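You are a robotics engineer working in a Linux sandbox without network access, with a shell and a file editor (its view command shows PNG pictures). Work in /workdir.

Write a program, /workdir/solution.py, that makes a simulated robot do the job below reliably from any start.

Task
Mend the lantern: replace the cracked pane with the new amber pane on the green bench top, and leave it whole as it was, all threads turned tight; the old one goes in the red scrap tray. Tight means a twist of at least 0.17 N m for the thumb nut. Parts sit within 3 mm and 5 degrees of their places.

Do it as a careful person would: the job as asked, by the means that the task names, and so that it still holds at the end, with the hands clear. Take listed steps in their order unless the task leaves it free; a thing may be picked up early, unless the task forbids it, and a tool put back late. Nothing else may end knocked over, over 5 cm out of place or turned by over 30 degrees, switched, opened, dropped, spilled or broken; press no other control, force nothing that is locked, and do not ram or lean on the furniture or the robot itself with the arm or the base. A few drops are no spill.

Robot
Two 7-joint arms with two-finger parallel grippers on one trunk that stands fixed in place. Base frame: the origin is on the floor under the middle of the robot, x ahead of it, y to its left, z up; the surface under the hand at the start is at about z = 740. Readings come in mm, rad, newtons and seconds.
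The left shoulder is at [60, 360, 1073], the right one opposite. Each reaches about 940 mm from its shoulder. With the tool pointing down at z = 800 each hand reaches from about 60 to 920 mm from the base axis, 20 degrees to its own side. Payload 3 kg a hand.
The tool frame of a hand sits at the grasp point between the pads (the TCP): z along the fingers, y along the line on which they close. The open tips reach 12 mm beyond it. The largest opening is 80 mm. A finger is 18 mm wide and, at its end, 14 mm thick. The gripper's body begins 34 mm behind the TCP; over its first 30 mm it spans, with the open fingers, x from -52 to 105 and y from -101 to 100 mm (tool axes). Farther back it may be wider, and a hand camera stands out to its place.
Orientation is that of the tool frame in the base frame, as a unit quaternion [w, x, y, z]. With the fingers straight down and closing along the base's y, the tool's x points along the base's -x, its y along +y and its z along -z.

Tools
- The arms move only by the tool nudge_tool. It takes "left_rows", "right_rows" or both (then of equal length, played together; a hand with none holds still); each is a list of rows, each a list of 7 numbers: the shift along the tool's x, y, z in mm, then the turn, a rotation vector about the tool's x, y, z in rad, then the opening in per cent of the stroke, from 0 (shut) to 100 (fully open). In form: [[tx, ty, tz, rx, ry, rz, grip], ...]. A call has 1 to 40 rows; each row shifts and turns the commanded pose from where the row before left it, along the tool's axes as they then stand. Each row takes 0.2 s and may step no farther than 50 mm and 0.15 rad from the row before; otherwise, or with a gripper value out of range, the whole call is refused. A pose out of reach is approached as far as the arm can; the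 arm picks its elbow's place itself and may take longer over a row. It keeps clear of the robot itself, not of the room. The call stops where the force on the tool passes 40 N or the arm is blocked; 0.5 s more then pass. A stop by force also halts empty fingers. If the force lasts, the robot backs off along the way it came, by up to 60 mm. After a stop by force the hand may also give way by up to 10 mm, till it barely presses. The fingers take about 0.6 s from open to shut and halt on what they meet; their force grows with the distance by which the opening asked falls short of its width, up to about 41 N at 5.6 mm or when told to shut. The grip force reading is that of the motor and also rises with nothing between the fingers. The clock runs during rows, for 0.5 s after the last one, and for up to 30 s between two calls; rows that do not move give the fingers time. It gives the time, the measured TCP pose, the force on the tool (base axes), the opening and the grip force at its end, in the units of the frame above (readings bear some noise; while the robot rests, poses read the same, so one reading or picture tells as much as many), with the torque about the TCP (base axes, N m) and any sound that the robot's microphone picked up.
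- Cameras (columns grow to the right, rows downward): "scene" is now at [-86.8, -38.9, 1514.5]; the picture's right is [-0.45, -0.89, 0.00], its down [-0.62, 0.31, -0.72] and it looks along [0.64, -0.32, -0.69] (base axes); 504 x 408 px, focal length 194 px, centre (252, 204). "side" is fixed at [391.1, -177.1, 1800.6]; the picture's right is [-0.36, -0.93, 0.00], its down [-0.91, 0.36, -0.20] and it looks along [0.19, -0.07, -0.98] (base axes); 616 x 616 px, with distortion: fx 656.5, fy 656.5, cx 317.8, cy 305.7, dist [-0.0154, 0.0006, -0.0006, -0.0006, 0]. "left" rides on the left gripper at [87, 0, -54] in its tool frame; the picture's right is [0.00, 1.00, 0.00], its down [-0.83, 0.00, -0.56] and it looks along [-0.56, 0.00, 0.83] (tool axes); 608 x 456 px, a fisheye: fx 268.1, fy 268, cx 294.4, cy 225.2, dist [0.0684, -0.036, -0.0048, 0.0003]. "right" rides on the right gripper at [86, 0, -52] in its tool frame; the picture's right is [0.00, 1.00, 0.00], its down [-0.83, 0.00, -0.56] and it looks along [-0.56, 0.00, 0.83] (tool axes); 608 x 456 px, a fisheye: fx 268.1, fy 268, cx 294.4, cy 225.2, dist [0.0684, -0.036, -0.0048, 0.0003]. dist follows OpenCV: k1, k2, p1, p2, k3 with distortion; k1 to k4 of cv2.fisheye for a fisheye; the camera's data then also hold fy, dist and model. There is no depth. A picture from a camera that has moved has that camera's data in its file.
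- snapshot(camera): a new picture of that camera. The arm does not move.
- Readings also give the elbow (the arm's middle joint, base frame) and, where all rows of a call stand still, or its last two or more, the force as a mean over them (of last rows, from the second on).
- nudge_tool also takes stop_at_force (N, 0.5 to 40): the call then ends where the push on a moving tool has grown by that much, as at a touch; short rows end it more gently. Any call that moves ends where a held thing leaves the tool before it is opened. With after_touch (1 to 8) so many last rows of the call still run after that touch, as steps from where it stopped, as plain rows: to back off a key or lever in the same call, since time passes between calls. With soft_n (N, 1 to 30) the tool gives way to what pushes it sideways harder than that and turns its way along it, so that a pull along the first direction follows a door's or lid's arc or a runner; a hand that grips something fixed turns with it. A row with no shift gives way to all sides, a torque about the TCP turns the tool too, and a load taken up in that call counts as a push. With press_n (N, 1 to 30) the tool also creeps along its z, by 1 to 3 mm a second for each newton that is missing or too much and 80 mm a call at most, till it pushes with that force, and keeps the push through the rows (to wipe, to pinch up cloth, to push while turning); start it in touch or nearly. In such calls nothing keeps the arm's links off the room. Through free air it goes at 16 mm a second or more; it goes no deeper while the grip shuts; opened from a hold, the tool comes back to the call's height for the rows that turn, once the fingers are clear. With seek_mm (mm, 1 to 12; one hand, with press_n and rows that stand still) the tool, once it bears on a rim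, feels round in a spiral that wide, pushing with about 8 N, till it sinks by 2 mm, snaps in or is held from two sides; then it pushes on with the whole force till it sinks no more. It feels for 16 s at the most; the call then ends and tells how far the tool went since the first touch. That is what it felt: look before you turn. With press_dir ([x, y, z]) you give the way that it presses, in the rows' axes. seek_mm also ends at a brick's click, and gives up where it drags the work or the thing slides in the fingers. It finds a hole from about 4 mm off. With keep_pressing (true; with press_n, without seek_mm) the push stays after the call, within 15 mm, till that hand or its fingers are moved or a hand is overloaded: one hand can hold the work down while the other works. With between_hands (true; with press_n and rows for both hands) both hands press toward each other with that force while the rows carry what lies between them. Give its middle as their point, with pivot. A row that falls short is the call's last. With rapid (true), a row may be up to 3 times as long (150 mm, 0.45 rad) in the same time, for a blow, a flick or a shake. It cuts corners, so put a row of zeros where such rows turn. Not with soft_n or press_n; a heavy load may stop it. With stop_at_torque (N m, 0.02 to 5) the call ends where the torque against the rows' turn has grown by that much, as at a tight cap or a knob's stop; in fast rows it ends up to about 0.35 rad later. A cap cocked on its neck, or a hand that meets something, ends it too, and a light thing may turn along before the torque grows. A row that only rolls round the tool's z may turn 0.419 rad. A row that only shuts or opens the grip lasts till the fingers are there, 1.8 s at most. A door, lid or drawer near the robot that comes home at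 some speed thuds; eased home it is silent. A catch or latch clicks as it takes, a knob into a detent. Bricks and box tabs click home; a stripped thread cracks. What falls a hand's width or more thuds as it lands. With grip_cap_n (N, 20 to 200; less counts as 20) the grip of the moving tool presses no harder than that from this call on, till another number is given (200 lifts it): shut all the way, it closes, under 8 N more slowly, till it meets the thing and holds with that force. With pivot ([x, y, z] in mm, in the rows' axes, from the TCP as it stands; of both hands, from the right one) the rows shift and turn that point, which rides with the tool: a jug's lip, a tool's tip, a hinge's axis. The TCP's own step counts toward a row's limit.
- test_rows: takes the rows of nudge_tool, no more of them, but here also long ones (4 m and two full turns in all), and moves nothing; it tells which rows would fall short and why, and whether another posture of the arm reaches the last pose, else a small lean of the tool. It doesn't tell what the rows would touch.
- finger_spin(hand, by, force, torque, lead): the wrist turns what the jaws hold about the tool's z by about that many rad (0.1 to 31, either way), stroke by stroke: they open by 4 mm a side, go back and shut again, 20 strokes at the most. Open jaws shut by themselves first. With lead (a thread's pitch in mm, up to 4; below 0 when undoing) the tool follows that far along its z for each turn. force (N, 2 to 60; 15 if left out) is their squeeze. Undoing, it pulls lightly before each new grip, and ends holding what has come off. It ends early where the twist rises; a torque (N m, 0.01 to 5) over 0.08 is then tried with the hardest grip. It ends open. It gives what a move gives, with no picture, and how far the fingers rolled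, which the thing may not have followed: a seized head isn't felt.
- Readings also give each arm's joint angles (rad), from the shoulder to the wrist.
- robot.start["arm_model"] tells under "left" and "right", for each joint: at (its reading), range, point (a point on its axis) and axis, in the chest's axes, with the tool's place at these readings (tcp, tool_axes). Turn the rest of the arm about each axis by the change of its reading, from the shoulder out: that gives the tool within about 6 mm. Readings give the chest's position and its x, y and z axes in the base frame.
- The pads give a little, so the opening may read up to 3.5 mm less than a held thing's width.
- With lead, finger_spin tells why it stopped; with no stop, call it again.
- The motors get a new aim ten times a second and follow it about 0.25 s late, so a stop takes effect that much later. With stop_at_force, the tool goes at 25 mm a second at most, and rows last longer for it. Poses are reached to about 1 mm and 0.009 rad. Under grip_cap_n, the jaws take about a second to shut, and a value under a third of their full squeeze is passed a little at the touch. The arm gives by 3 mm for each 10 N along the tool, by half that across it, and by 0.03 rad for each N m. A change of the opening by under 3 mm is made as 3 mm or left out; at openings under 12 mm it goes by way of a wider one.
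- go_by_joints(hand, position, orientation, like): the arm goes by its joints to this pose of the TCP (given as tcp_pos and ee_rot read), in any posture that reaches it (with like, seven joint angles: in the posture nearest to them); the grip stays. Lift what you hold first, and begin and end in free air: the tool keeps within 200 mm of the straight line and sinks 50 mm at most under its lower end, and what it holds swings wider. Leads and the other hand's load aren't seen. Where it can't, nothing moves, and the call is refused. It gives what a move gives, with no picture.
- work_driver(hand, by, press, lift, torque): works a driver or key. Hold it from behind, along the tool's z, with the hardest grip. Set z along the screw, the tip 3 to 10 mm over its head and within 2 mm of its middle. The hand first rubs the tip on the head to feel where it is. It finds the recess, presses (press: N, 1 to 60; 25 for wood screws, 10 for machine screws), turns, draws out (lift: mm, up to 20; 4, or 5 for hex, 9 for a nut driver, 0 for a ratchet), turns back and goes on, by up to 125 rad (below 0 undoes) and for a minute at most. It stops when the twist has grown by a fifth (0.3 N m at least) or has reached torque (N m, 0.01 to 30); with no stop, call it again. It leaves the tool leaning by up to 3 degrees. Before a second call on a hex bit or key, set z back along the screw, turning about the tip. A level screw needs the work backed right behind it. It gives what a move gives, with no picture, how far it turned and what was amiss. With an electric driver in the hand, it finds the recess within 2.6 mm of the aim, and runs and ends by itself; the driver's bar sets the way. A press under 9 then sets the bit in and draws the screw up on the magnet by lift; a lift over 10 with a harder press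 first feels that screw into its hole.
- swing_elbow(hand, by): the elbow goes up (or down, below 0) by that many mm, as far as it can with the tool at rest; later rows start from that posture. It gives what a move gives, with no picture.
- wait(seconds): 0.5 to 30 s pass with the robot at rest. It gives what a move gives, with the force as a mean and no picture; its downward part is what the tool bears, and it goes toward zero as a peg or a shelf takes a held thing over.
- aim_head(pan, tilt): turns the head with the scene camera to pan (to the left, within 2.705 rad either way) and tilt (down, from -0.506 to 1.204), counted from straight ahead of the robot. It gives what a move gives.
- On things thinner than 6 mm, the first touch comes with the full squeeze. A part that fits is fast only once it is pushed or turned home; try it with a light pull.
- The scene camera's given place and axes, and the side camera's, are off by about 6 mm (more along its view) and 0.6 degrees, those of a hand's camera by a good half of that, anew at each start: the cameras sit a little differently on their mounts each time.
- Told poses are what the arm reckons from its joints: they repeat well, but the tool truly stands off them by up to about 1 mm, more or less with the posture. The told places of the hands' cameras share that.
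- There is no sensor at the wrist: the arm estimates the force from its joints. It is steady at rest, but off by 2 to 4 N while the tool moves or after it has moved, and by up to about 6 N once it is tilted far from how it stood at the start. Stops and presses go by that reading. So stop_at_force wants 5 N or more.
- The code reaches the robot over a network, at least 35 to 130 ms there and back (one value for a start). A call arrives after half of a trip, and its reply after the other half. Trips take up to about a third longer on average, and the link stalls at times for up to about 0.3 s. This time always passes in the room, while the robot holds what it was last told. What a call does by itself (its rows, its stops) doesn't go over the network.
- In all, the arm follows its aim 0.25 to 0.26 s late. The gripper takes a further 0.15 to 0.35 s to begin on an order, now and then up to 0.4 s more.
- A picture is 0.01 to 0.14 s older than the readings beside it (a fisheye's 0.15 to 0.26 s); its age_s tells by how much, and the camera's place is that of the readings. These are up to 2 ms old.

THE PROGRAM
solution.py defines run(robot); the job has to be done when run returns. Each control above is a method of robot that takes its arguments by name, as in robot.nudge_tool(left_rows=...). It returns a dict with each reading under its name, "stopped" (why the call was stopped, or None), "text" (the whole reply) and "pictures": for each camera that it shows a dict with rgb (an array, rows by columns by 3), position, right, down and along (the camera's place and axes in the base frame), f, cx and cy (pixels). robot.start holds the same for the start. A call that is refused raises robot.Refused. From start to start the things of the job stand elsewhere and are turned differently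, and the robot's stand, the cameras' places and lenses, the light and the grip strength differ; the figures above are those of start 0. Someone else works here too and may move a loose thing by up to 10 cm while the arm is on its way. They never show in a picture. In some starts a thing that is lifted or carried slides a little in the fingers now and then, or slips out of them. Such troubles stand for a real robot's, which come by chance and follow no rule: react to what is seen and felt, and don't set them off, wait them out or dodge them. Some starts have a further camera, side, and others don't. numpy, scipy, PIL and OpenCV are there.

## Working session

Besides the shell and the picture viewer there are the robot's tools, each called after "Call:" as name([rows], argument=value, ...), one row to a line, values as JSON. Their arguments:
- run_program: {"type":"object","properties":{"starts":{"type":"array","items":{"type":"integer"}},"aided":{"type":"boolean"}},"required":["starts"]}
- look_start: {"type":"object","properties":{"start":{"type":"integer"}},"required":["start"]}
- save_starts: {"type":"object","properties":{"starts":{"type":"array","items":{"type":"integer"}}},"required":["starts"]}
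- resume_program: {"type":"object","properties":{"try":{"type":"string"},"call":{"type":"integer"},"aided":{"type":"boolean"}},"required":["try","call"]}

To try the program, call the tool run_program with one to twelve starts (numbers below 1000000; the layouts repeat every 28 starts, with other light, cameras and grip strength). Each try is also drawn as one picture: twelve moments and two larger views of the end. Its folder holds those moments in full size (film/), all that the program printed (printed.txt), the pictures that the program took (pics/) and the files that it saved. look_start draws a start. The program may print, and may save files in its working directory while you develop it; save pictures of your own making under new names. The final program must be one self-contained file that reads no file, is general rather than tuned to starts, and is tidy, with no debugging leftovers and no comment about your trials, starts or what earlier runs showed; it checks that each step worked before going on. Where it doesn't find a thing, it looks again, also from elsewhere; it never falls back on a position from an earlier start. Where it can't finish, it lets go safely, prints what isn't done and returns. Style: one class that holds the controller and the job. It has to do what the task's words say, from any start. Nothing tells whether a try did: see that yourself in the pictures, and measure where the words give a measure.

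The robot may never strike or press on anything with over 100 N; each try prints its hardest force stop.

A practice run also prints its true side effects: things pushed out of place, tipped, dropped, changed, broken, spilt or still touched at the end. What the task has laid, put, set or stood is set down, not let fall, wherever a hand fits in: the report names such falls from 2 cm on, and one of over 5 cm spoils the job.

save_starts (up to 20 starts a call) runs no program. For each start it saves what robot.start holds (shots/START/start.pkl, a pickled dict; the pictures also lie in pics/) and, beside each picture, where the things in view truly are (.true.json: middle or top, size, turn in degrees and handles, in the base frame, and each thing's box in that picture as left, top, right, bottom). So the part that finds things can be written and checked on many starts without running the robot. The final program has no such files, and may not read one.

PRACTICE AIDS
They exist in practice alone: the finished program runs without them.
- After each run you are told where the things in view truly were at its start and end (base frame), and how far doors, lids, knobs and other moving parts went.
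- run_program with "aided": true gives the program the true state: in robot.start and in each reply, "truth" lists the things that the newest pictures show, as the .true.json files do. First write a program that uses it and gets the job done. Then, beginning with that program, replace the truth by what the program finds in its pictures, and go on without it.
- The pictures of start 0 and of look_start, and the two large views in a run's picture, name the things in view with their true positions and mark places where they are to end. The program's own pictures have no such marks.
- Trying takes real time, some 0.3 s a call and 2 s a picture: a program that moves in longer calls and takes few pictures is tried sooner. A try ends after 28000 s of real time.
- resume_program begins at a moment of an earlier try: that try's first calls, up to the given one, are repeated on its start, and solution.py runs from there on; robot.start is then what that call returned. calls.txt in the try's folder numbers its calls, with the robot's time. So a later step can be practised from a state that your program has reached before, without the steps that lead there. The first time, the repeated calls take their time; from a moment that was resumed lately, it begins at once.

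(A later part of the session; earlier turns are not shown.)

View /workdir/runs/060_start149/film.png

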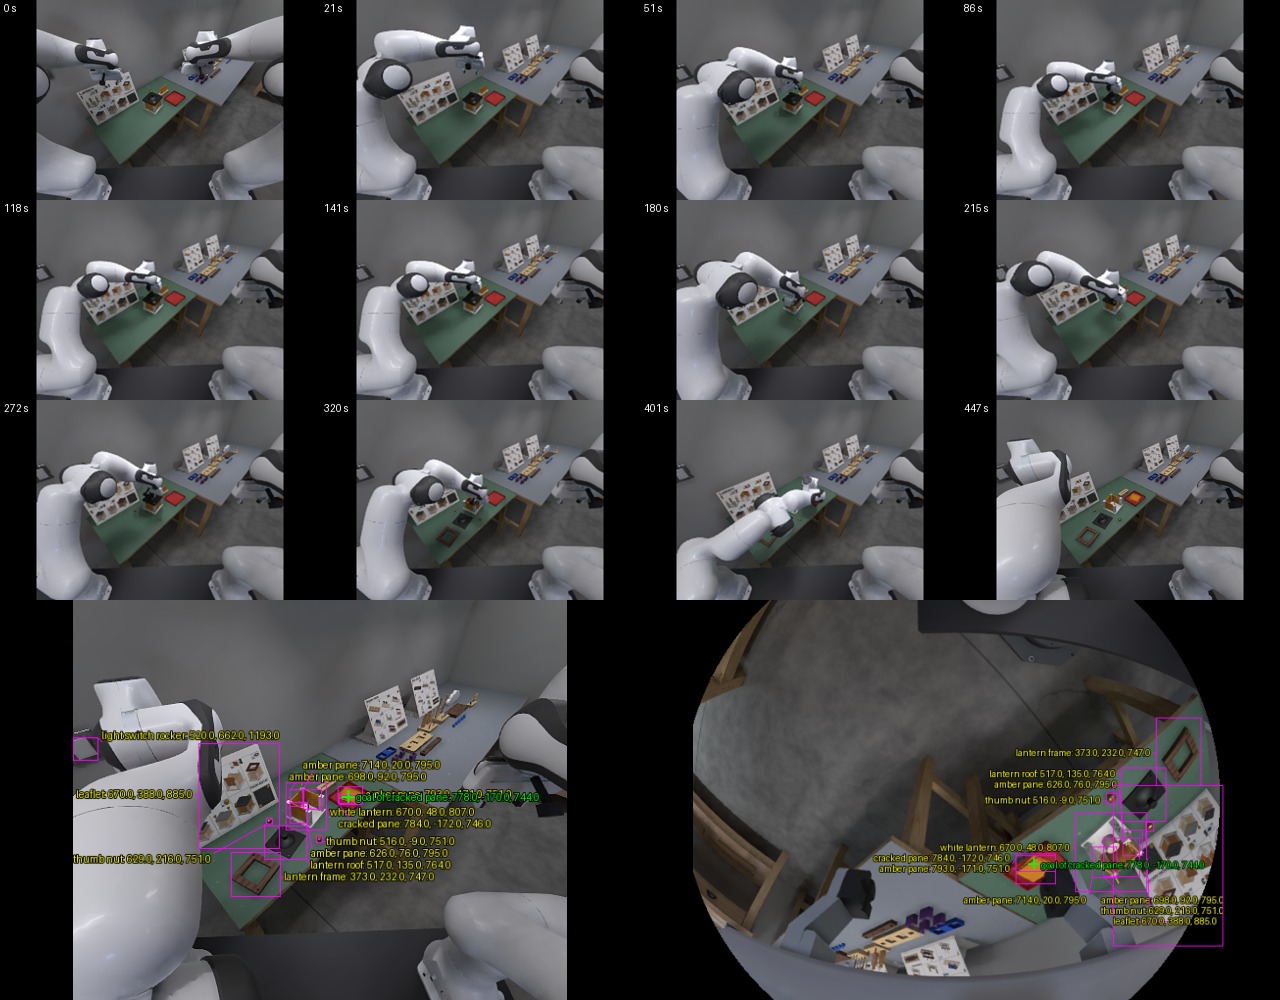

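```bash
cd /workdir && wc -l src/*.py && cat src/d_job.py
```

```text
  110 src/a_geometry.py
   78 src/b_models.py
  400 src/c_vision.py
  295 src/d_job.py
  276 src/e_job.py
  479 src/f_job.py
 1638 total


# ---------------------------------------------------------------------------------- the job

ROLLS = (-3.63, 2.05)  # what the last joint can do, counted from where the camera faces the shoulder
EASY_ROLLS = (-3.1, 1.6)  # what it can do wherever the elbow is
STRETCH = (250.0, 716.0)  # how far the wrist may be from the shoulder
GIVE = 0.35  # how far the arm yields along the tool for each newton
PITCH, THREAD = 1.0, 6.0  # a nut's rise per turn, and how far it is screwed on
NUT_GRIP = 15.5  # the height of the TCP over a nut's underside
TIGHT = 0.17  # N m
PULL = 0.1  # the last of a nut's way goes in turns this short
QUARTERS = np.arange(4) * np.pi / 2
MOUNT_PLAY = (4, 4, 8, 0.01, 0.01, 0.01)

MAX_LEAN = 0.87  # how far the hand may lean from straight down
ALL_ROUND, HALF_ROUND = np.arange(0, 2 * np.pi, 0.25), np.arange(0, np.pi, 0.1)


def tipped(grasps, tips):
    """The grasps turned about the line on which the fingers close; above 0 the camera's side goes up."""
    return [G @ pose(turn=(0, tip, 0)) for G in grasps for tip in tips]


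def ever_more_tipped(grasps):
    """Lists of the grasps tipped ever farther; less so toward the camera, which would meet the bench."""
    return [tipped(grasps, (tip, -0.65 * tip)) for tip in np.arange(0, 3.6, 0.1)]


def endwise(middle):
    """Grasps from all round on the two ends of a part."""
    return [upright(0, 0, middle, yaw) @ pose(turn=(side * np.pi / 2, 0, 0)) for yaw in ALL_ROUND for side in (-1, 1)]


def across_bar(sides, y, z, places):
    """Grasps from above across a bar that runs along x, at these places on it."""
    return [upright(0, 0, 0, side) @ tool_down((x, y, z), yaw) for side in sides for x in places for yaw in (0, np.pi)]


def stud_holes(*heights):
    return [((x, y, z), np.sign(x * y)) for x in (-WALL, WALL) for y in (-WALL, WALL) for z in heights]


def turned_about(point, turn):
    return pose(point, turn) @ pose(np.negative(point))


# What is known of each kind of part:
#   width, opening: how wide it is where it is held, and how far the fingers open to go round it
#   depth: how far it rises before it is free of its seat
#   period, flip: the turns after which it looks the same; mimic: the one after which it nearly does
#   keying: the turns after which it goes into its place again; the way round that it was comes first
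#   marks, holes: the pattern that it is sought by, and its spots with a hole (1) or without (-1)
#   grasps: the tool's usual poses on it
#   awkward, rises: lists of further ones, the better first, and how much higher the fingers may be set
KINDS = {
    "nut": dict(solids=NUT, width=24.0, opening=36.0, depth=8.0, keying=[0.25],
                period=0.25, flip=np.eye(4), mimic=turned_about((0, 0, 12), (np.pi, 0, 0)),
                marks=top_marks(NUT[:1], 0), holes=[((0, 0, 0), 1), ((0, 0, 22), -1)],
                grasps=[tool_down((0, 0, NUT_GRIP), yaw) for yaw in ALL_ROUND],
                awkward=[*ever_more_tipped([tool_down((0, 0, 14.5), yaw) for yaw in ALL_ROUND]), endwise(11)],
                rises=(0, 5, 10)),
    "roof": dict(solids=ROOF, width=27.0, opening=50.0, depth=20.0, keying=[2 * np.pi, np.pi],
                 period=np.pi / 2, flip=np.eye(4), mimic=upright(0, 0, 0, np.pi / 2),
                 marks=top_marks(ROOF[:1], 0), holes=stud_holes(6),
                 grasps=[tool_down((0, 0, 42), yaw) for yaw in QUARTERS],
                 awkward=ever_more_tipped([tool_down((0, 0, 42), yaw) for yaw in ALL_ROUND]), rises=(0, 5)),
    "frame": dict(solids=FRAME, width=24.0, opening=42.0, depth=34.0, keying=[2 * np.pi, np.pi],
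                  period=np.pi / 2, flip=turned_about((0, 0, 7), unit(np.array([1, 1, 0])) * np.pi),
                  mimic=upright(0, 0, 0, np.pi / 2), marks=top_marks(FRAME, 0), holes=stud_holes(0, 14),
                  grasps=across_bar(QUARTERS, -WALL, 14, [0]),
                  awkward=ever_more_tipped(across_bar(QUARTERS, -WALL, 13, (-20, 0, 20))), rises=(0, 4)),
    "pane": dict(solids=PANE, width=5.0, opening=22.0, depth=88.0, keying=[np.pi],
                 period=np.pi, flip=turned_about(PANE[0].middle, (np.pi, 0, 0)),
                 mimic=turned_about(PANE[0].middle, (0, np.pi / 2, 0)), marks=top_marks(PANE + RACK, -8), holes=[],
                 grasps=across_bar([0], 0, PANE_TOP - 8, [0]),
                 awkward=[tipped(across_bar([0], 0, PANE_TOP - 10, (-33, -22, -12, 12, 22, 33)), np.arange(-0.85, 0.86, 0.05))],
                 rises=(0,)),
}


def new_part(kind, name, home=None):
    """A part that is seated at home, its pose in the lantern, or else is at T: stood there, or fallen."""
    return Record(**KINDS[kind], kind=kind, name=name, home=home, seated=home is not None, fallen=False, T=None, spot=None)


class Astray(RuntimeError):
    """A part has left the fingers, or isn't where it was put."""

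    def __init__(self, part, how):
        super().__init__(f"{part.name} {how}")
        self.part = part


class LanternMender:
    def __init__(self, robot):
        self.robot, self.state = robot, robot.start
        self.use("right")
        self.mount = np.eye(4)  # where the hand's camera truly sits, from where it is told to
        self.held, self.hold = None, None  # the part in the hand, and its pose in the tool frame
        self.nuts = [new_part("nut", "a thumb nut", upright(x, y, SEAT["nut"], 0)) for x, y in STUDS]
        self.roof = new_part("roof", "the roof", upright(0, 0, SEAT["roof"], 0))
        self.frame = new_part("frame", "the frame", upright(0, 0, SEAT["frame"], 0))
        self.panes = [new_part("pane", "a pane", upright(0, 0, 0, yaw) @ pose((0, -WALL, SEAT["pane"])))
                      for yaw in QUARTERS]
        self.new_pane = new_part("pane", "the new pane")
        self.new_pane.solids = PANE + RACK  # till it is lifted, the two are sought as one
        self.parts = [*self.nuts, self.roof, self.frame, *self.panes, self.new_pane]
        self.lantern = thing(BODY, None, kind="lantern", name="the lantern", period=np.pi)
        self.tray = thing(TRAY, None, kind="tray", name="the scrap tray", period=np.pi,
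                          marks=top_marks([solid("red", (-85, 85), (-75, 75), (0, 25))], 0))
        self.rack, self.fixtures = thing(RACK, None), []
        self.old_pane = self.bench = self.cells = self.bare = self.leeway = None
        self.assemble()

    # ------------------------------------------------------------------------------ the arm

    def use(self, hand):
        self.hand, self.side = hand, 1 if hand == "right" else -1
        self.shoulder = np.add(self.robot.start["chest position"], self.robot.start["arm_model"][hand]["point"][0])
        self.aim, self.opening = self.tool(), min(80.0, self.read("gripper_width"))

    def read(self, name):
        return self.state[f"{self.hand}_{name}"]

    def tool(self):
        w, x, y, z = self.read("ee_rot")
        return pose(self.read("tcp_pos"), Rotation.from_quat([x, y, z, w]).as_rotvec())

    def rows(self, poses, openings):
        """The rows that lead from the present aim through these poses, as the tools' argument."""
        rows = [[*(inverse(A) @ B)[:3, 3], *turn_between(A, B), opening / 0.8]
                for A, B, opening in zip([self.aim, *poses], poses, openings)]
        return {f"{self.hand}_rows": np.round(rows, 6).tolist()}

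    def play(self, poses, openings=None, **options):
        """Run one row for each pose, with these openings or the present one. True if nothing stopped them."""
        openings = openings or [self.opening] * len(poses)
        for first in range(0, len(poses), 40):
            last = min(first + 40, len(poses))
            self.state = self.robot.nudge_tool(**self.rows(poses[first:last], openings[first:last]), **options)
            self.aim, self.opening = poses[last - 1], openings[last - 1]
            if self.state["stopped"] or "seek_mm" in options:
                self.aim = self.tool()
            if "press_n" in options and not self.state["stopped"]:
                self.aim = at_height(self.aim, self.tool()[2, 3] - GIVE * options["press_n"])
            if self.held and self.read("gripper_width") < self.held.width - 3.6:
                raise Astray(self.held, "slipped out of the fingers")
            if self.state["stopped"]:
                return False
        return True

    def set_opening(self, width):
        self.play([self.aim], [width])

    def heed_reading(self):
        """In free air, take half of what the tool lacks of its aim for a lasting error."""
        self.aim = self.aim @ pose((inverse(self.aim) @ self.tool())[:3, 3] / 2, turn_between(self.aim, self.tool()) / 2)

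    def wrist(self, T):
        out = T[:3, 3] - self.shoulder
        return T[:3, 3] - 207 * T[:3, 2] - 88 * unit(out - T[:3, 2] * (out @ T[:3, 2]))

    def yaw_for(self, place, roll):
        return bearing(place - self.shoulder) + np.pi - self.side * roll

    def attitude(self, T):
        """The hand's lean from straight down, as a rotation vector, and the roll of its last joint."""
        lean = unit(np.cross(-UP, T[:3, 2])) * lean_of(T)
        roll = self.side * (self.yaw_for(T[:3, 3], 0) - yaw_of(pose(turn=-lean) @ T))
        return lean, wrapped(roll - np.mean(ROLLS)) + np.mean(ROLLS)

    def stretch(self, T):
        return np.linalg.norm(self.wrist(T) - self.shoulder)

    def reaches(self, T):
        """Whether the arm gets there. Far out, the elbow has no choice and the whole roll can be used."""
        least, most = ROLLS if self.stretch(T) > 550 else EASY_ROLLS
        return lean_of(T) < MAX_LEAN and STRETCH[0] < self.stretch(T) < STRETCH[1] and least <= self.attitude(T)[1] <= most

    def can_follow(self, goal):
        """Whether the robot says that the arm can go from where it is to goal. Asked for leaning poses only."""
        if lean_of(goal) < 0.2:
            return True
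        poses = self.line(self.aim, goal)
        poses = poses[::-(len(poses) // 40 + 1)][::-1]
        return "fall short" not in self.robot.test_rows(**self.rows(poses, [self.opening] * len(poses)))["text"]

    def line(self, A, B, step=40.0):
        """The poses of a straight move, rolling the way that the last joint can follow."""
        ends = []
        for T in (A, B):
            lean, roll = self.attitude(T)
            ends.append(np.array([*T[:3, 3], *lean, self.yaw_for(T[:3, 3], roll)]))
        change = ends[1] - ends[0]
        count = max(np.linalg.norm(change[:3]) / step, (np.linalg.norm(change[3:6]) + abs(change[6])) / 0.14)
        return [pose(s[:3], s[3:6]) @ tool_down((0, 0, 0), s[6]) for s in np.linspace(*ends, int(count) + 2)[1:]]

    def move(self, goal, step=40.0, rest=0, **options):
        return self.play(self.line(self.aim, goal, step) + [goal] * rest, **options)

    def align(self, goal):
        """Go exactly to a pose close by, through free air."""
        for _ in range(3):
            self.move(goal, step=15, rest=1)
            self.heed_reading()
            if gap(self.tool(), goal) < 0.7:
                break

    def descend(self, goal, step=2.0):
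        """Go gently down to goal, or till the hand bears on something. Tells how far it stays above."""
        for _ in range(6):
            before = self.tool()[2, 3]
            if self.move(goal, step, stop_at_force=6) or not goal[2, 3] + 2 < self.tool()[2, 3] < before - 1:
                break
        return self.tool()[2, 3] - goal[2, 3]

    # ------------------------------------------------------------------------ finding a way

    def assemble(self):
        """Bring the lantern's model, and the pattern it is sought by, up to date with its parts."""
        def solids(parts, count=None):
            return [s for part in parts if part.seated for s in moved(part.solids[:count], part.home)]

        self.lantern.solids = BODY + solids(self.parts)
        topmost = (solids([self.roof, *self.nuts], 1) or solids([self.frame])
                   or BODY[:1] + POSTS + solids(self.parts))
        self.lantern.marks = top_marks(topmost)

    def where(self, part):
        return self.lantern.T @ part.home if part.seated else part.T

    def parked(self, part):
        """Whether the part stands upright and flat on the bench."""
        return not part.seated and part.T[2, 3] + tilt_of(part.T) * size_of(part.solids) / 2 < BENCH + 4

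    def things(self, but=None):
        """All that is known to stand on the bench."""
        loose = [part for part in self.parts if not part.seated and part is not self.held]
        return [item for item in (self.lantern, self.tray, self.rack, *self.fixtures, *loose)
                if item is not but and item.T is not None]

    def rooms(self, poses, width=None, things=None):
        """For each pose of the tool, how far hand and forearm stay off the things and the bench.
        With width, the fingers at that opening count too, and so does the part that they hold."""
        things = self.things() if things is None else things
        moving = [thing(HAND, np.eye(4))]
        if width is not None:
            moving += [thing(fingers(width), np.eye(4))] + ([thing(self.held.solids, self.hold)] if self.held else [])
        fixed, own = outline(things), outline(moving)
        for T in poses:
            points, theirs = carry_points(T, own), carry_points(inverse(T), fixed)
            forearm = self.wrist(T) + np.outer(np.arange(0, 300, 20), unit(self.shoulder - self.wrist(T)))
            yield min(points[:, 2].min() - BENCH, *(distance_to(item, theirs).min() for item in moving),
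                      *(distance_to(item, points).min() for item in things),
                      *(distance_to(item, forearm).min() - 60 for item in things))

    def route(self, goal):
        """The poses of the lowest way to goal that keeps clear of everything, if there is one."""
        start = self.aim
        margin = min(20, *self.rooms([start, goal], self.opening)) - 1.5
        routes = [[start, goal]] if gap(start, goal) < 40 else []
        for first, back in ((0, 0), (0, 100), (100, 100)):
            for level in BENCH + np.arange(80, 420, 30):
                leave, arrive = (at_height(T, max(level, T[2, 3], goal[2, 3])) for T in (start, goal))
                ways = ((leave, first), (leave, back), (arrive, back), (arrive, first))
                routes.append([start, *(shifted(T, by * heading(bearing(self.shoulder - T[:3, 3]))) for T, by in ways), goal])
        for route in routes:
            legs = [(A, B) for A, B in zip(route, route[1:]) if not np.allclose(A, B)]
            probes = [T for leg in legs for T in self.line(*leg, step=20)]
            if (all(STRETCH[0] - 25 < self.stretch(T) < STRETCH[1] + 4 for T in probes)
                    and all(room > margin for room in self.rooms(probes, self.opening))):
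                return [T for A, B in legs for T in self.line(A, B) + [B]] + [goal] * 3
        return None

    def follow(self, route):
        """Run along the route. True if the tool got to its end."""
        if not self.play(route):
            raise RuntimeError("the arm met something on its way")
        lack = inverse(self.tool()) @ route[-1]
        if np.linalg.norm(lack[:3, 3]) > 8 or np.linalg.norm(turn_between(self.tool(), route[-1])) > 0.05:
            self.aim = self.tool()
            return False
        self.heed_reading()
        return True

    def travel(self, goal):
        route = self.route(goal)
        if route is None or not self.follow(route):
            raise RuntimeError("the arm can't get to where it has to go")

    def usable(self, poses, margin=15.0, width=None):
        """Those of the poses that are in reach and leave the hand this much room."""
        poses = [T for T in poses if self.reaches(T)]
        return [T for T, room in zip(poses, self.rooms(poses, width)) if room > margin]
```

```bash
cd /workdir && cat src/f_job.py
```

```text
    # ----------------------------------------------------------------------------- handling

    def hover(self, tool):
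        """This pose, but at the lantern raised till all is above its top, as it may have been moved."""
        if gap(tool, self.lantern.T) > 2 * WALL:
            return tool
        moving = [thing(fingers(0), tool)] + ([thing(self.held.solids, tool @ self.hold)] if self.held else [])
        return raised(tool, max(0, outline([self.lantern])[:, 2].max() + 20 - outline(moving)[:, 2].min()))

    def usual_grasp(self, part):
        """One of the usual poses of the tool on the part, if there is one by which it gets to its next place."""
        if part.fallen:
            return None
        T = self.where(part)
        if part.seated or part.kind == "nut":
            wishes = [[T]] if part.spot is None else [turned_by(part.spot, part.period), [T]]
        else:
            wishes = [turned_by(self.lantern.T @ part.home, period) for period in part.keying]
        return first_of(self.best_of([(G, [T @ G, goal @ G]) for G in part.grasps for goal in goals]) for goals in wishes)

    def awkward_grasp(self, part):
        """A pose of the tool on a part that can't be taken in the usual way."""
        T = self.where(part)
        for grasps in part.awkward:
            for rise in part.rises:
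                tools = self.usable([raised(T @ G, rise) for G in grasps], 1, part.opening)
                tool = self.best_of([(tool, [tool, backed(tool, 35)]) for tool in tools])
                if tool is not None:
                    return inverse(T) @ tool
        raise RuntimeError(f"{part.name} lies where the fingers can't get round it")

    def take(self, part):
        """Close the fingers on the part."""
        for _ in range(6):
            grasp = self.usual_grasp(part)
            grasp = self.awkward_grasp(part) if grasp is None else grasp
            self.opening = part.opening
            self.travel(self.hover(backed(self.where(part) @ grasp, 35)))
            if not part.fallen and not self.locate(self.lantern if part.seated else part):
                continue
            target = self.where(part) @ grasp
            self.align(backed(target, 26))
            if self.descend(target, step=5) < 2.5:
                hold = inverse(self.tool()) @ self.where(part)
                self.set_opening(0)
                if abs(self.read("gripper_width") - part.width) < 3.6:
                    self.held, self.hold = part, pose((hold[0, 3], inverse(grasp)[1, 3], hold[2, 3]))
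                    self.hold[:3, :3] = inverse(grasp)[:3, :3]
                    return
                self.set_opening(part.opening)
            self.move(backed(target, 35))
            if part.fallen:
                self.find(part, target[:3, 3])
        raise RuntimeError(f"{part.name} can't be grasped")

    def lift(self):
        """Draw the held part straight up, clear of where it stood."""
        part = self.held
        part.solids, part.seated, part.fallen = KINDS[part.kind]["solids"], False, False
        self.assemble()
        goals = [self.hover(raised(self.aim, height)) for height in range(36, 200, 12)]
        if not self.move(next((T for T, room in zip(goals, self.rooms(goals, 0)) if room > 10), goals[0]), step=8):
            raise RuntimeError(f"{part.name} is stuck")

    def pick_up(self, part):
        self.take(part)
        askew = part.fallen or lean_of(self.hold) > 0.01 or abs(self.hold[0, 3]) > 6
        if part.kind == "nut" and part.seated:
            self.unscrew()
        self.lift()
        if part.kind == "pane" and askew:
            self.regrasp()

    def let_go(self, seated=False):
        part, self.held = self.held, None
        part.T, part.seated = self.tool() @ self.hold, seated
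        self.assemble()
        self.set_opening(part.opening)
        self.move(raised(self.aim, 35), step=20, rest=4)

    def bookings(self, but):
        return [thing(part.solids, part.spot) for part in self.parts if part is not but and part.spot is not None]

    def bare_spots(self, part, least, ample):
        """Poses for the part with at least so much bare bench round it; those with ample room, and near, come first."""
        free = self.bare.copy()
        for item in self.things() + self.bookings(but=part):
            cv2.fillConvexPoly(free, footprint(item, self.cells[0, 0]), 0)
        clearance = cv2.distanceTransform(np.pad(free, 1), cv2.DIST_L2, 5)[1:-1, 1:-1] * CELL
        places, spots = self.cells[::4, ::4], []
        remoteness = (np.linalg.norm(places - self.lantern.T[:3, 3], axis=-1)
                      + np.maximum(np.linalg.norm((places - self.shoulder)[..., :2], axis=-1), 600))
        for yaw in np.arange(0, part.period, np.pi / 12):
            shape = np.zeros((49, 49), np.uint8)
            cv2.fillConvexPoly(shape, footprint(thing(part.solids, upright(0, 0, 0, yaw)), -24 * CELL), 1)
            room = cv2.erode(clearance, shape)[::4, ::4]
            merit = 8 * np.minimum(room, ample) - remoteness
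            spots += [(m, place, yaw) for m, place in zip(merit[room > least], places[room > least])]
        return (upright(*place, yaw) for _, place, yaw in sorted(spots, key=lambda spot: -spot[0]))

    def handy_spots(self, part):
        """Bare spots, some way apart, at which the hand has room and to which it gets with ease."""
        found, things = [], self.things() + self.bookings(but=part)
        for spot in self.bare_spots(part, self.leeway, self.leeway):
            tools = [spot @ G for G in part.grasps if self.reaches(spot @ G) and self.stretch(spot @ G) < 700]
            if (tools and all(gap(spot, other) > 25 for other in found)
                    and any(room > 20 and self.route(raised(tool, 30))
                            for tool, room in zip(tools, self.rooms(tools, things=things)))):
                found.append(spot)
                yield spot

    def plan_parking(self):
        """Book places for the two big parts, as roomy as the bench allows, so that the nuts are put elsewhere."""
        for self.leeway in (34, 26, 20, 14, 6):
            for self.roof.spot in self.handy_spots(self.roof):
                self.frame.spot = first_of(self.handy_spots(self.frame))
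                if self.frame.spot is not None:
                    return
        raise RuntimeError("there is no room on the bench for the lantern's parts")

    def set_down(self, choose):
        """Bring the held part down on the first bare spot for which choose gives a tool pose with enough room."""
        ample, tries = self.leeway + 2 if lean_of(self.hold) < 0.6 else 120, 0
        for room, spot in ((room, spot) for room in (14, 4) for spot in self.bare_spots(self.held, room, ample)):
            goal = choose(spot, room + 4)
            if goal is None or self.route(raised(goal, 30)) is None:
                continue
            resting = goal @ self.hold
            self.travel(raised(goal, 30))
            self.check_hold(self.look())
            goal = resting @ inverse(self.hold)
            self.descend(raised(goal, 8), step=5)
            if self.descend(raised(goal, -4)) < 8 + self.unseen_slide():
                return
            self.move(raised(goal, 30))
            cv2.fillConvexPoly(self.bare, footprint(thing(self.held.solids, resting), self.cells[0, 0]), 0)
            tries += 1
            if tries == 4:
                break
        raise RuntimeError(f"there is no place to put {self.held.name}")

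    def unseen_slide(self):
        """How far the held part may hang lower than it is thought to."""
        return 22 if self.held.kind == "pane" else 3

    def park(self):
        """Set the held part down on the bench: upright if the hand can lean that far, else on its side."""
        part, lean = self.held, lean_of(self.hold)
        axis = unit(np.cross(self.hold[2, :3], -UP))
        tilts = np.unique(np.maximum(0 if lean < 1.3 else 1.5, lean - np.arange(0.45, 0.86, 0.08)))
        lies = [pose(turn=axis * tilt) for tilt in tilts]
        lies = [raised(lie, -outline([thing(part.solids, lie)])[:, 2].min()) for lie in lies]

        def choose(spot, margin):
            return first_of(self.carry_pose(spot, part.period, margin if lean < 0.1 else 2.5, lie) for lie in lies)

        self.set_down(choose)
        part.spot = None
        self.let_go()
        if lean < 0.1:
            self.locate(part)
        else:
            self.find(part, part.T[:3, 3])

    def set_right(self, part):
        """Park a loose part anew till it stands upright and can be taken in the usual way."""
        for _ in range(8):
            if part.seated or (self.parked(part) and self.usual_grasp(part) is not None):
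                return
            self.pick_up(part)
            self.park()
        raise RuntimeError(f"{part.name} can't be stood up")

    def regrasp(self):
        """Stand the held pane on the bench, and shift the fingers round it to the middle of its top."""
        pane = self.held
        grasp = min(pane.grasps, key=lambda G: np.linalg.norm(turn_between(G, inverse(self.hold))))

        def choose(spot, margin):
            T = self.best_of([(T, [T @ grasp, T @ inverse(self.hold)]) for T in turned_by(spot, np.pi)], margin + 7)
            return None if T is None else T @ inverse(self.hold)

        self.set_down(choose)
        target = at_height(self.tool() @ self.hold, BENCH) @ grasp
        self.held = None
        self.set_opening(12.5)
        self.move(target, step=6, rest=1)
        self.held, self.hold = pane, inverse(grasp)
        self.play([target] * 4, [0] * 4)
        standing = at_height(self.tool() @ self.hold, BENCH)
        self.hold = inverse(self.tool()) @ standing @ pose((pane_shift(self.look(), standing), 0, 0))
        self.lift()

    def seat(self):
        """Lower the held part into its place in the lantern; a nut onto the start of its thread."""
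        part, failures = self.held, 0
        home = raised(part.home, THREAD if part.kind == "nut" else 0)
        for _ in range(10):
            goal = first_of(self.carry_pose(self.lantern.T @ home, period) for period in part.keying)
            if goal is None:
                raise RuntimeError(f"{part.name} can't be brought to its place")
            self.travel(self.hover(raised(goal, part.depth + 20)))
            view = self.look()
            self.check_hold(view)
            if not self.locate(self.lantern, view):
                continue
            T, yaw = self.lantern.T @ home, yaw_of(self.tool() @ self.hold)
            goal = upright(*T[:3, 3], yaw - (part.kind != "nut") * wrapped(yaw - yaw_of(T), np.pi)) @ inverse(self.hold)
            self.align(raised(goal, part.depth + 6 + self.unseen_slide()))
            if self.lower(goal, part.depth):
                return
            self.move(at_height(self.aim, goal[2, 3] + part.depth + 6 + self.unseen_slide()), step=8)
            failures += 1
            if part.kind == "pane" and failures % 2 == 0:
                self.regrasp()
        raise RuntimeError(f"{part.name} doesn't go into its place")

    def lower(self, goal, depth):
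        """Lower the held part by depth into goal, feeling for the way in if it bears on a rim."""
        entered = raised(goal, max(depth - 7, -1))
        if self.descend(entered) > 3:
            self.play([self.aim] * 3, press_n=8, seek_mm=4)
            if self.tool()[2, 3] > entered[2, 3] + 3:
                return False
            goal = at_height(self.aim, goal[2, 3])
        if self.aim[2, 3] > goal[2, 3] + 8:
            self.descend(raised(goal, 5), step=5)
        return self.descend(raised(goal, -2)) < 1.5 + self.unseen_slide()

    def lay_in_tray(self):
        """Lean the held pane over the tray's floor, set its foot down and let it sink on a finger."""
        pane = self.held
        for _ in range(4):
            options = []
            for yaw in yaw_of(self.tray.T) + np.arange(0, 2 * np.pi, np.pi / 12):
                for back, turn in ((42, 0), (42, np.pi), (28, 0), (28, np.pi)):
                    foot = upright(*self.tray.T[:2, 3], BENCH + 5.5, yaw) @ pose((0, back, 0), (0.66, 0, 0))
                    goal = foot @ upright(0, 0, 0, turn) @ inverse(self.hold)
                    options.append(((goal, -heading(yaw + np.pi / 2)), [goal, raised(goal, 40)]))
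            choice = self.best_of(options, 3)
            if choice is None:
                raise RuntimeError("the scrap tray is out of reach")
            goal, away = choice
            before = self.tray.T
            self.travel(raised(goal, 40))
            if self.locate(self.tray):
                goal = self.tray.T @ inverse(before) @ goal
                self.descend(raised(goal, 8), step=5)
                if self.descend(raised(goal, -4)) < self.unseen_slide():
                    break
                self.move(raised(goal, 40))
        else:
            raise RuntimeError("the cracked pane doesn't go into the tray")
        self.held = pane.T = None
        self.move(raised(self.aim, 1))
        for width in (12, 24, 40, 60, 80):
            self.set_opening(width)
        self.move(shifted(self.aim, 5 * away - 4 * UP), step=3)
        self.move(shifted(self.aim, 12 * away), step=3, rest=1)
        self.move(raised(self.aim, 60), step=20, rest=4)

    # --------------------------------------------------------------------------------- nuts

    def stroke_range(self, place):
        """The longest run of rolls through which the hand has room at this place."""
        rolls = np.arange(*EASY_ROLLS, 0.05)
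        tall = [item for item in self.things() if item is not self.lantern]
        free = np.array([*self.rooms([tool_down(place, self.yaw_for(place, roll)) for roll in rolls], things=tall)]) > 12
        edges = np.flatnonzero(np.diff(np.r_[0, free, 0])).reshape(-1, 2)
        first, last = max(edges, key=lambda run: run[1] - run[0], default=(0, 0))
        if last - first < 6:
            raise RuntimeError("there is no room to turn a nut")
        return sorted(self.yaw_for(place, rolls[[first, last - 1]]))

    def yaw(self, T):
        return self.yaw_for(T[:3, 3], self.attitude(T)[1])

    def rolling(self, place, first, last, rise=0.0):
        """The poses of a roll about the tool's own axis, from one yaw to another."""
        shares = np.linspace(0, 1, int(abs(last - first) / 0.4) + 2)[1:]
        return [tool_down(place + rise * share * UP, first + (last - first) * share) for share in shares]

    def grip_anew(self, place, yaw, then=()):
        """Open, roll the hand back to yaw, close it on the nut with the TCP at place and go on through then."""
        eased, now, above = at_height(self.aim, self.tool()[2, 3]), self.yaw(self.aim), place + 2 * UP
        back = [eased, tool_down(above, now), *self.rolling(above, now, yaw)]
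        if not self.play([eased] + back, [0] + [self.held.opening] * len(back)):
            raise RuntimeError("the hand met something beside a nut")
        self.aim = self.tool()
        self.play([tool_down(place, yaw)] * 2 + list(then), [self.held.opening] + [0] * (1 + len(then)))

    def unscrew(self):
        nut = self.held
        place = self.where(nut)[:3, 3] + NUT_GRIP * UP
        low, high = self.stroke_range(place)
        turns = 0.0
        for needed in THREAD / PITCH + np.array([0.6, 2.0, 4.0]):
            while turns < needed:
                more = min((high - low) / (2 * np.pi), needed - turns + 0.01)
                before, after = np.minimum(THREAD, np.array([turns, turns + more]) * PITCH)
                start = place + before * UP
                self.grip_anew(start, low, self.rolling(start, low, low + more * 2 * np.pi, after - before))
                turns += more
            self.hold = inverse(tool_down((0, 0, self.tool()[2, 3] - self.where(nut)[2, 3] - THREAD), 0))
            if self.comes_off():
                return
        raise RuntimeError("a thumb nut doesn't come off")

    def comes_off(self):
        """Raise the nut a little. If the lantern rises with it, lower it again."""
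        start = self.aim
        self.held.seated = False
        self.assemble()
        self.move(raised(start, 6), step=3, rest=4)
        found = fit(self.lantern, [self.look()], self.things(but=self.lantern), (5, 5, 4, 0.04, 0.04, 0.1))
        self.held.seated = True
        if (found.T @ self.held.home)[2, 3] < self.where(self.held)[2, 3] + 2.5:
            return True
        self.move(start, step=2)
        return False

    def screw_down(self):
        """Run the nut down its stud, and then pull it round bit by bit till it is tight.

        One reading of the twist tells little, and its offset is learnt while the nut runs freely.
        The nut is tight once several readings in a row are at twice TIGHT. If they get over TIGHT
        only, two grips have to slip on it, or it has to drag the pressed-down lantern round."""
        place = at_height(self.tool() @ self.hold, BENCH + SEAT["nut"] + NUT_GRIP)[:3, 3]
        low, high = self.stroke_range(place)
        turns, spent, wary, slips, idle, twists = 0.0, True, 0, 0, [], []

        def twist_over(least, readings):
            return sum(twists[-readings:]) > readings * least

        while turns < THREAD / PITCH + 2:
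            if spent:
                self.grip_anew(place + max(0, THREAD - turns * PITCH) * UP, high)
            before, to_go = self.yaw(self.aim), (THREAD / PITCH - 0.15 - turns) * 2 * np.pi
            if to_go > PULL and wary <= 0:
                wary, twists = 0 if self.press_round(min(before - low, to_go), stop_at_torque=0.4) else 12, []
                idle += [] if wary else [self.read("moment")[2]]
            else:
                if not twists:
                    self.dragged(place)  # the lantern also creeps while the nut runs freely
                self.press_round(PULL)
                twists.append(self.read("moment")[2] - np.median(idle or 0))
                wary -= not twist_over(TIGHT, 1)
            sunk = self.tool()[2, 3] < place[2] - 1.8
            slips += sunk and twist_over(TIGHT, 6)
            if twist_over(2.2 * TIGHT, 4) or slips == 2 or (twist_over(TIGHT, 3) and self.dragged(place) > PULL / 2):
                return
            turns += (before - self.yaw(self.aim)) / (2 * np.pi)
            spent = sunk or self.yaw(self.aim) - low < PULL
        raise RuntimeError("a thumb nut doesn't get tight")

    def press_round(self, angle, **options):
        """Turn the held nut clockwise, pressing on it."""
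        yaw = self.yaw(self.aim)
        return self.play(self.rolling(self.aim[:3, 3], yaw, yaw - angle), press_n=10, **options)

    def dragged(self, place):
        """How far the lantern has turned clockwise round the stud at place since it was last seen."""
        view, last = self.look(), self.lantern.T
        guesses = [pose(place, -angle * UP) @ pose(-place) @ last for angle in np.arange(0, 0.6, 0.04)]
        fits = [fit(thing(self.lantern.solids, T), [view], play=(1, 1, 0, 0, 0, 0.02), reaches=(6, 2)) for T in guesses]
        found = max(fits, key=lambda found: found.count)
        if found.share > 0.35:
            self.lantern.T = found.T
        return turn_between(self.lantern.T, last)[2]

    # -------------------------------------------------------------------------------- steps

    def persist(self, step):
        """Do the step; if its part goes astray, find that and begin again."""
        for tries_left in range(4, -1, -1):
            try:
                return step()
            except Astray as trouble:
                if not tries_left:
                    raise
                self.recover(trouble.part)

    def recover(self, part):
        """Find where the part that was in the fingers last has come to rest."""
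        last = (self.tool() @ self.hold)[:3, 3]
        self.held, part.T, part.seated = None, None, False
        self.assemble()
        self.opening = part.opening
        self.move(self.hover(raised(self.aim, 50)), rest=8)
        if part is not self.old_pane or not self.tray_holds_pane():
            self.find(part, last)

    def take_off(self, part):
        if part.seated:
            self.pick_up(part)
            self.park()
        self.set_right(part)

    def scrap_old_pane(self):
        if self.old_pane.seated or self.old_pane.T is not None:
            self.pick_up(self.old_pane)
            self.lay_in_tray()
            if not self.tray_holds_pane():
                raise Astray(self.old_pane, "can't be seen in the tray")

    def put_on(self, part):
        if part.kind != "pane":
            self.set_right(part)
        if part.seated:
            return
        self.pick_up(part)
        self.seat()
        if part.kind == "nut":
            self.screw_down()
        self.let_go(seated=True)
        view = self.look()
        self.locate(self.lantern, view)
        if part.kind != "nut" and not self.sits_in_place(part, [view]):
            raise Astray(part, "doesn't sit in its place")

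    def steps(self):
        first, second = self.nuts
        return [("find the things", self.take_stock),
                ("take off the first nut", lambda: self.take_off(first)),
                ("take off the second nut", lambda: self.take_off(second)),
                ("take off the roof", lambda: self.take_off(self.roof)),
                ("take off the frame", lambda: self.take_off(self.frame)),
                ("put the cracked pane in the tray", self.scrap_old_pane),
                ("put in the new pane", lambda: self.put_on(self.new_pane)),
                ("put on the frame", lambda: self.put_on(self.frame)),
                ("put on the roof", lambda: self.put_on(self.roof)),
                ("screw on the first nut", lambda: self.put_on(second)),
                ("screw on the second nut", lambda: self.put_on(first)),
                ("draw back", self.draw_back)]

    def draw_back(self):
        self.opening = 80.0
        self.travel(tool_down((350, -330 * self.side, BENCH + 380), np.pi))

    def put_away(self):
        """Set the held part down on the bench or in the tray, or else bring it back to its place in the lantern."""
        try:
            if self.held.kind == "pane":
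                self.lay_in_tray()
            else:
                self.park()
        except RuntimeError:
            if self.held is None:
                return
            self.seat()
            self.let_go(seated=True)

    def give_up(self):
        """Let go of the held part where it is borne, and draw back."""
        try:
            if self.held and (self.held.seated or self.read("contact_force")[2] > 5):
                self.let_go()
            elif self.held:
                self.put_away()
            self.move(self.hover(raised(self.aim, 40)), stop_at_force=10)
            self.draw_back()
        except (RuntimeError, self.robot.Refused) as trouble:
            print(f"The arm stays where it is: {trouble}.")

    def mend(self):
        steps = self.steps()
        for number, (_, step) in enumerate(steps):
            try:
                self.persist(step)
            except (RuntimeError, self.robot.Refused) as trouble:
                print(f"Stopped: {trouble}. Not done: {', '.join(name for name, _ in steps[number:])}.")
                self.give_up()
                return
        print("The lantern is mended.")


def run(robot):
    LanternMender(robot).mend()
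```

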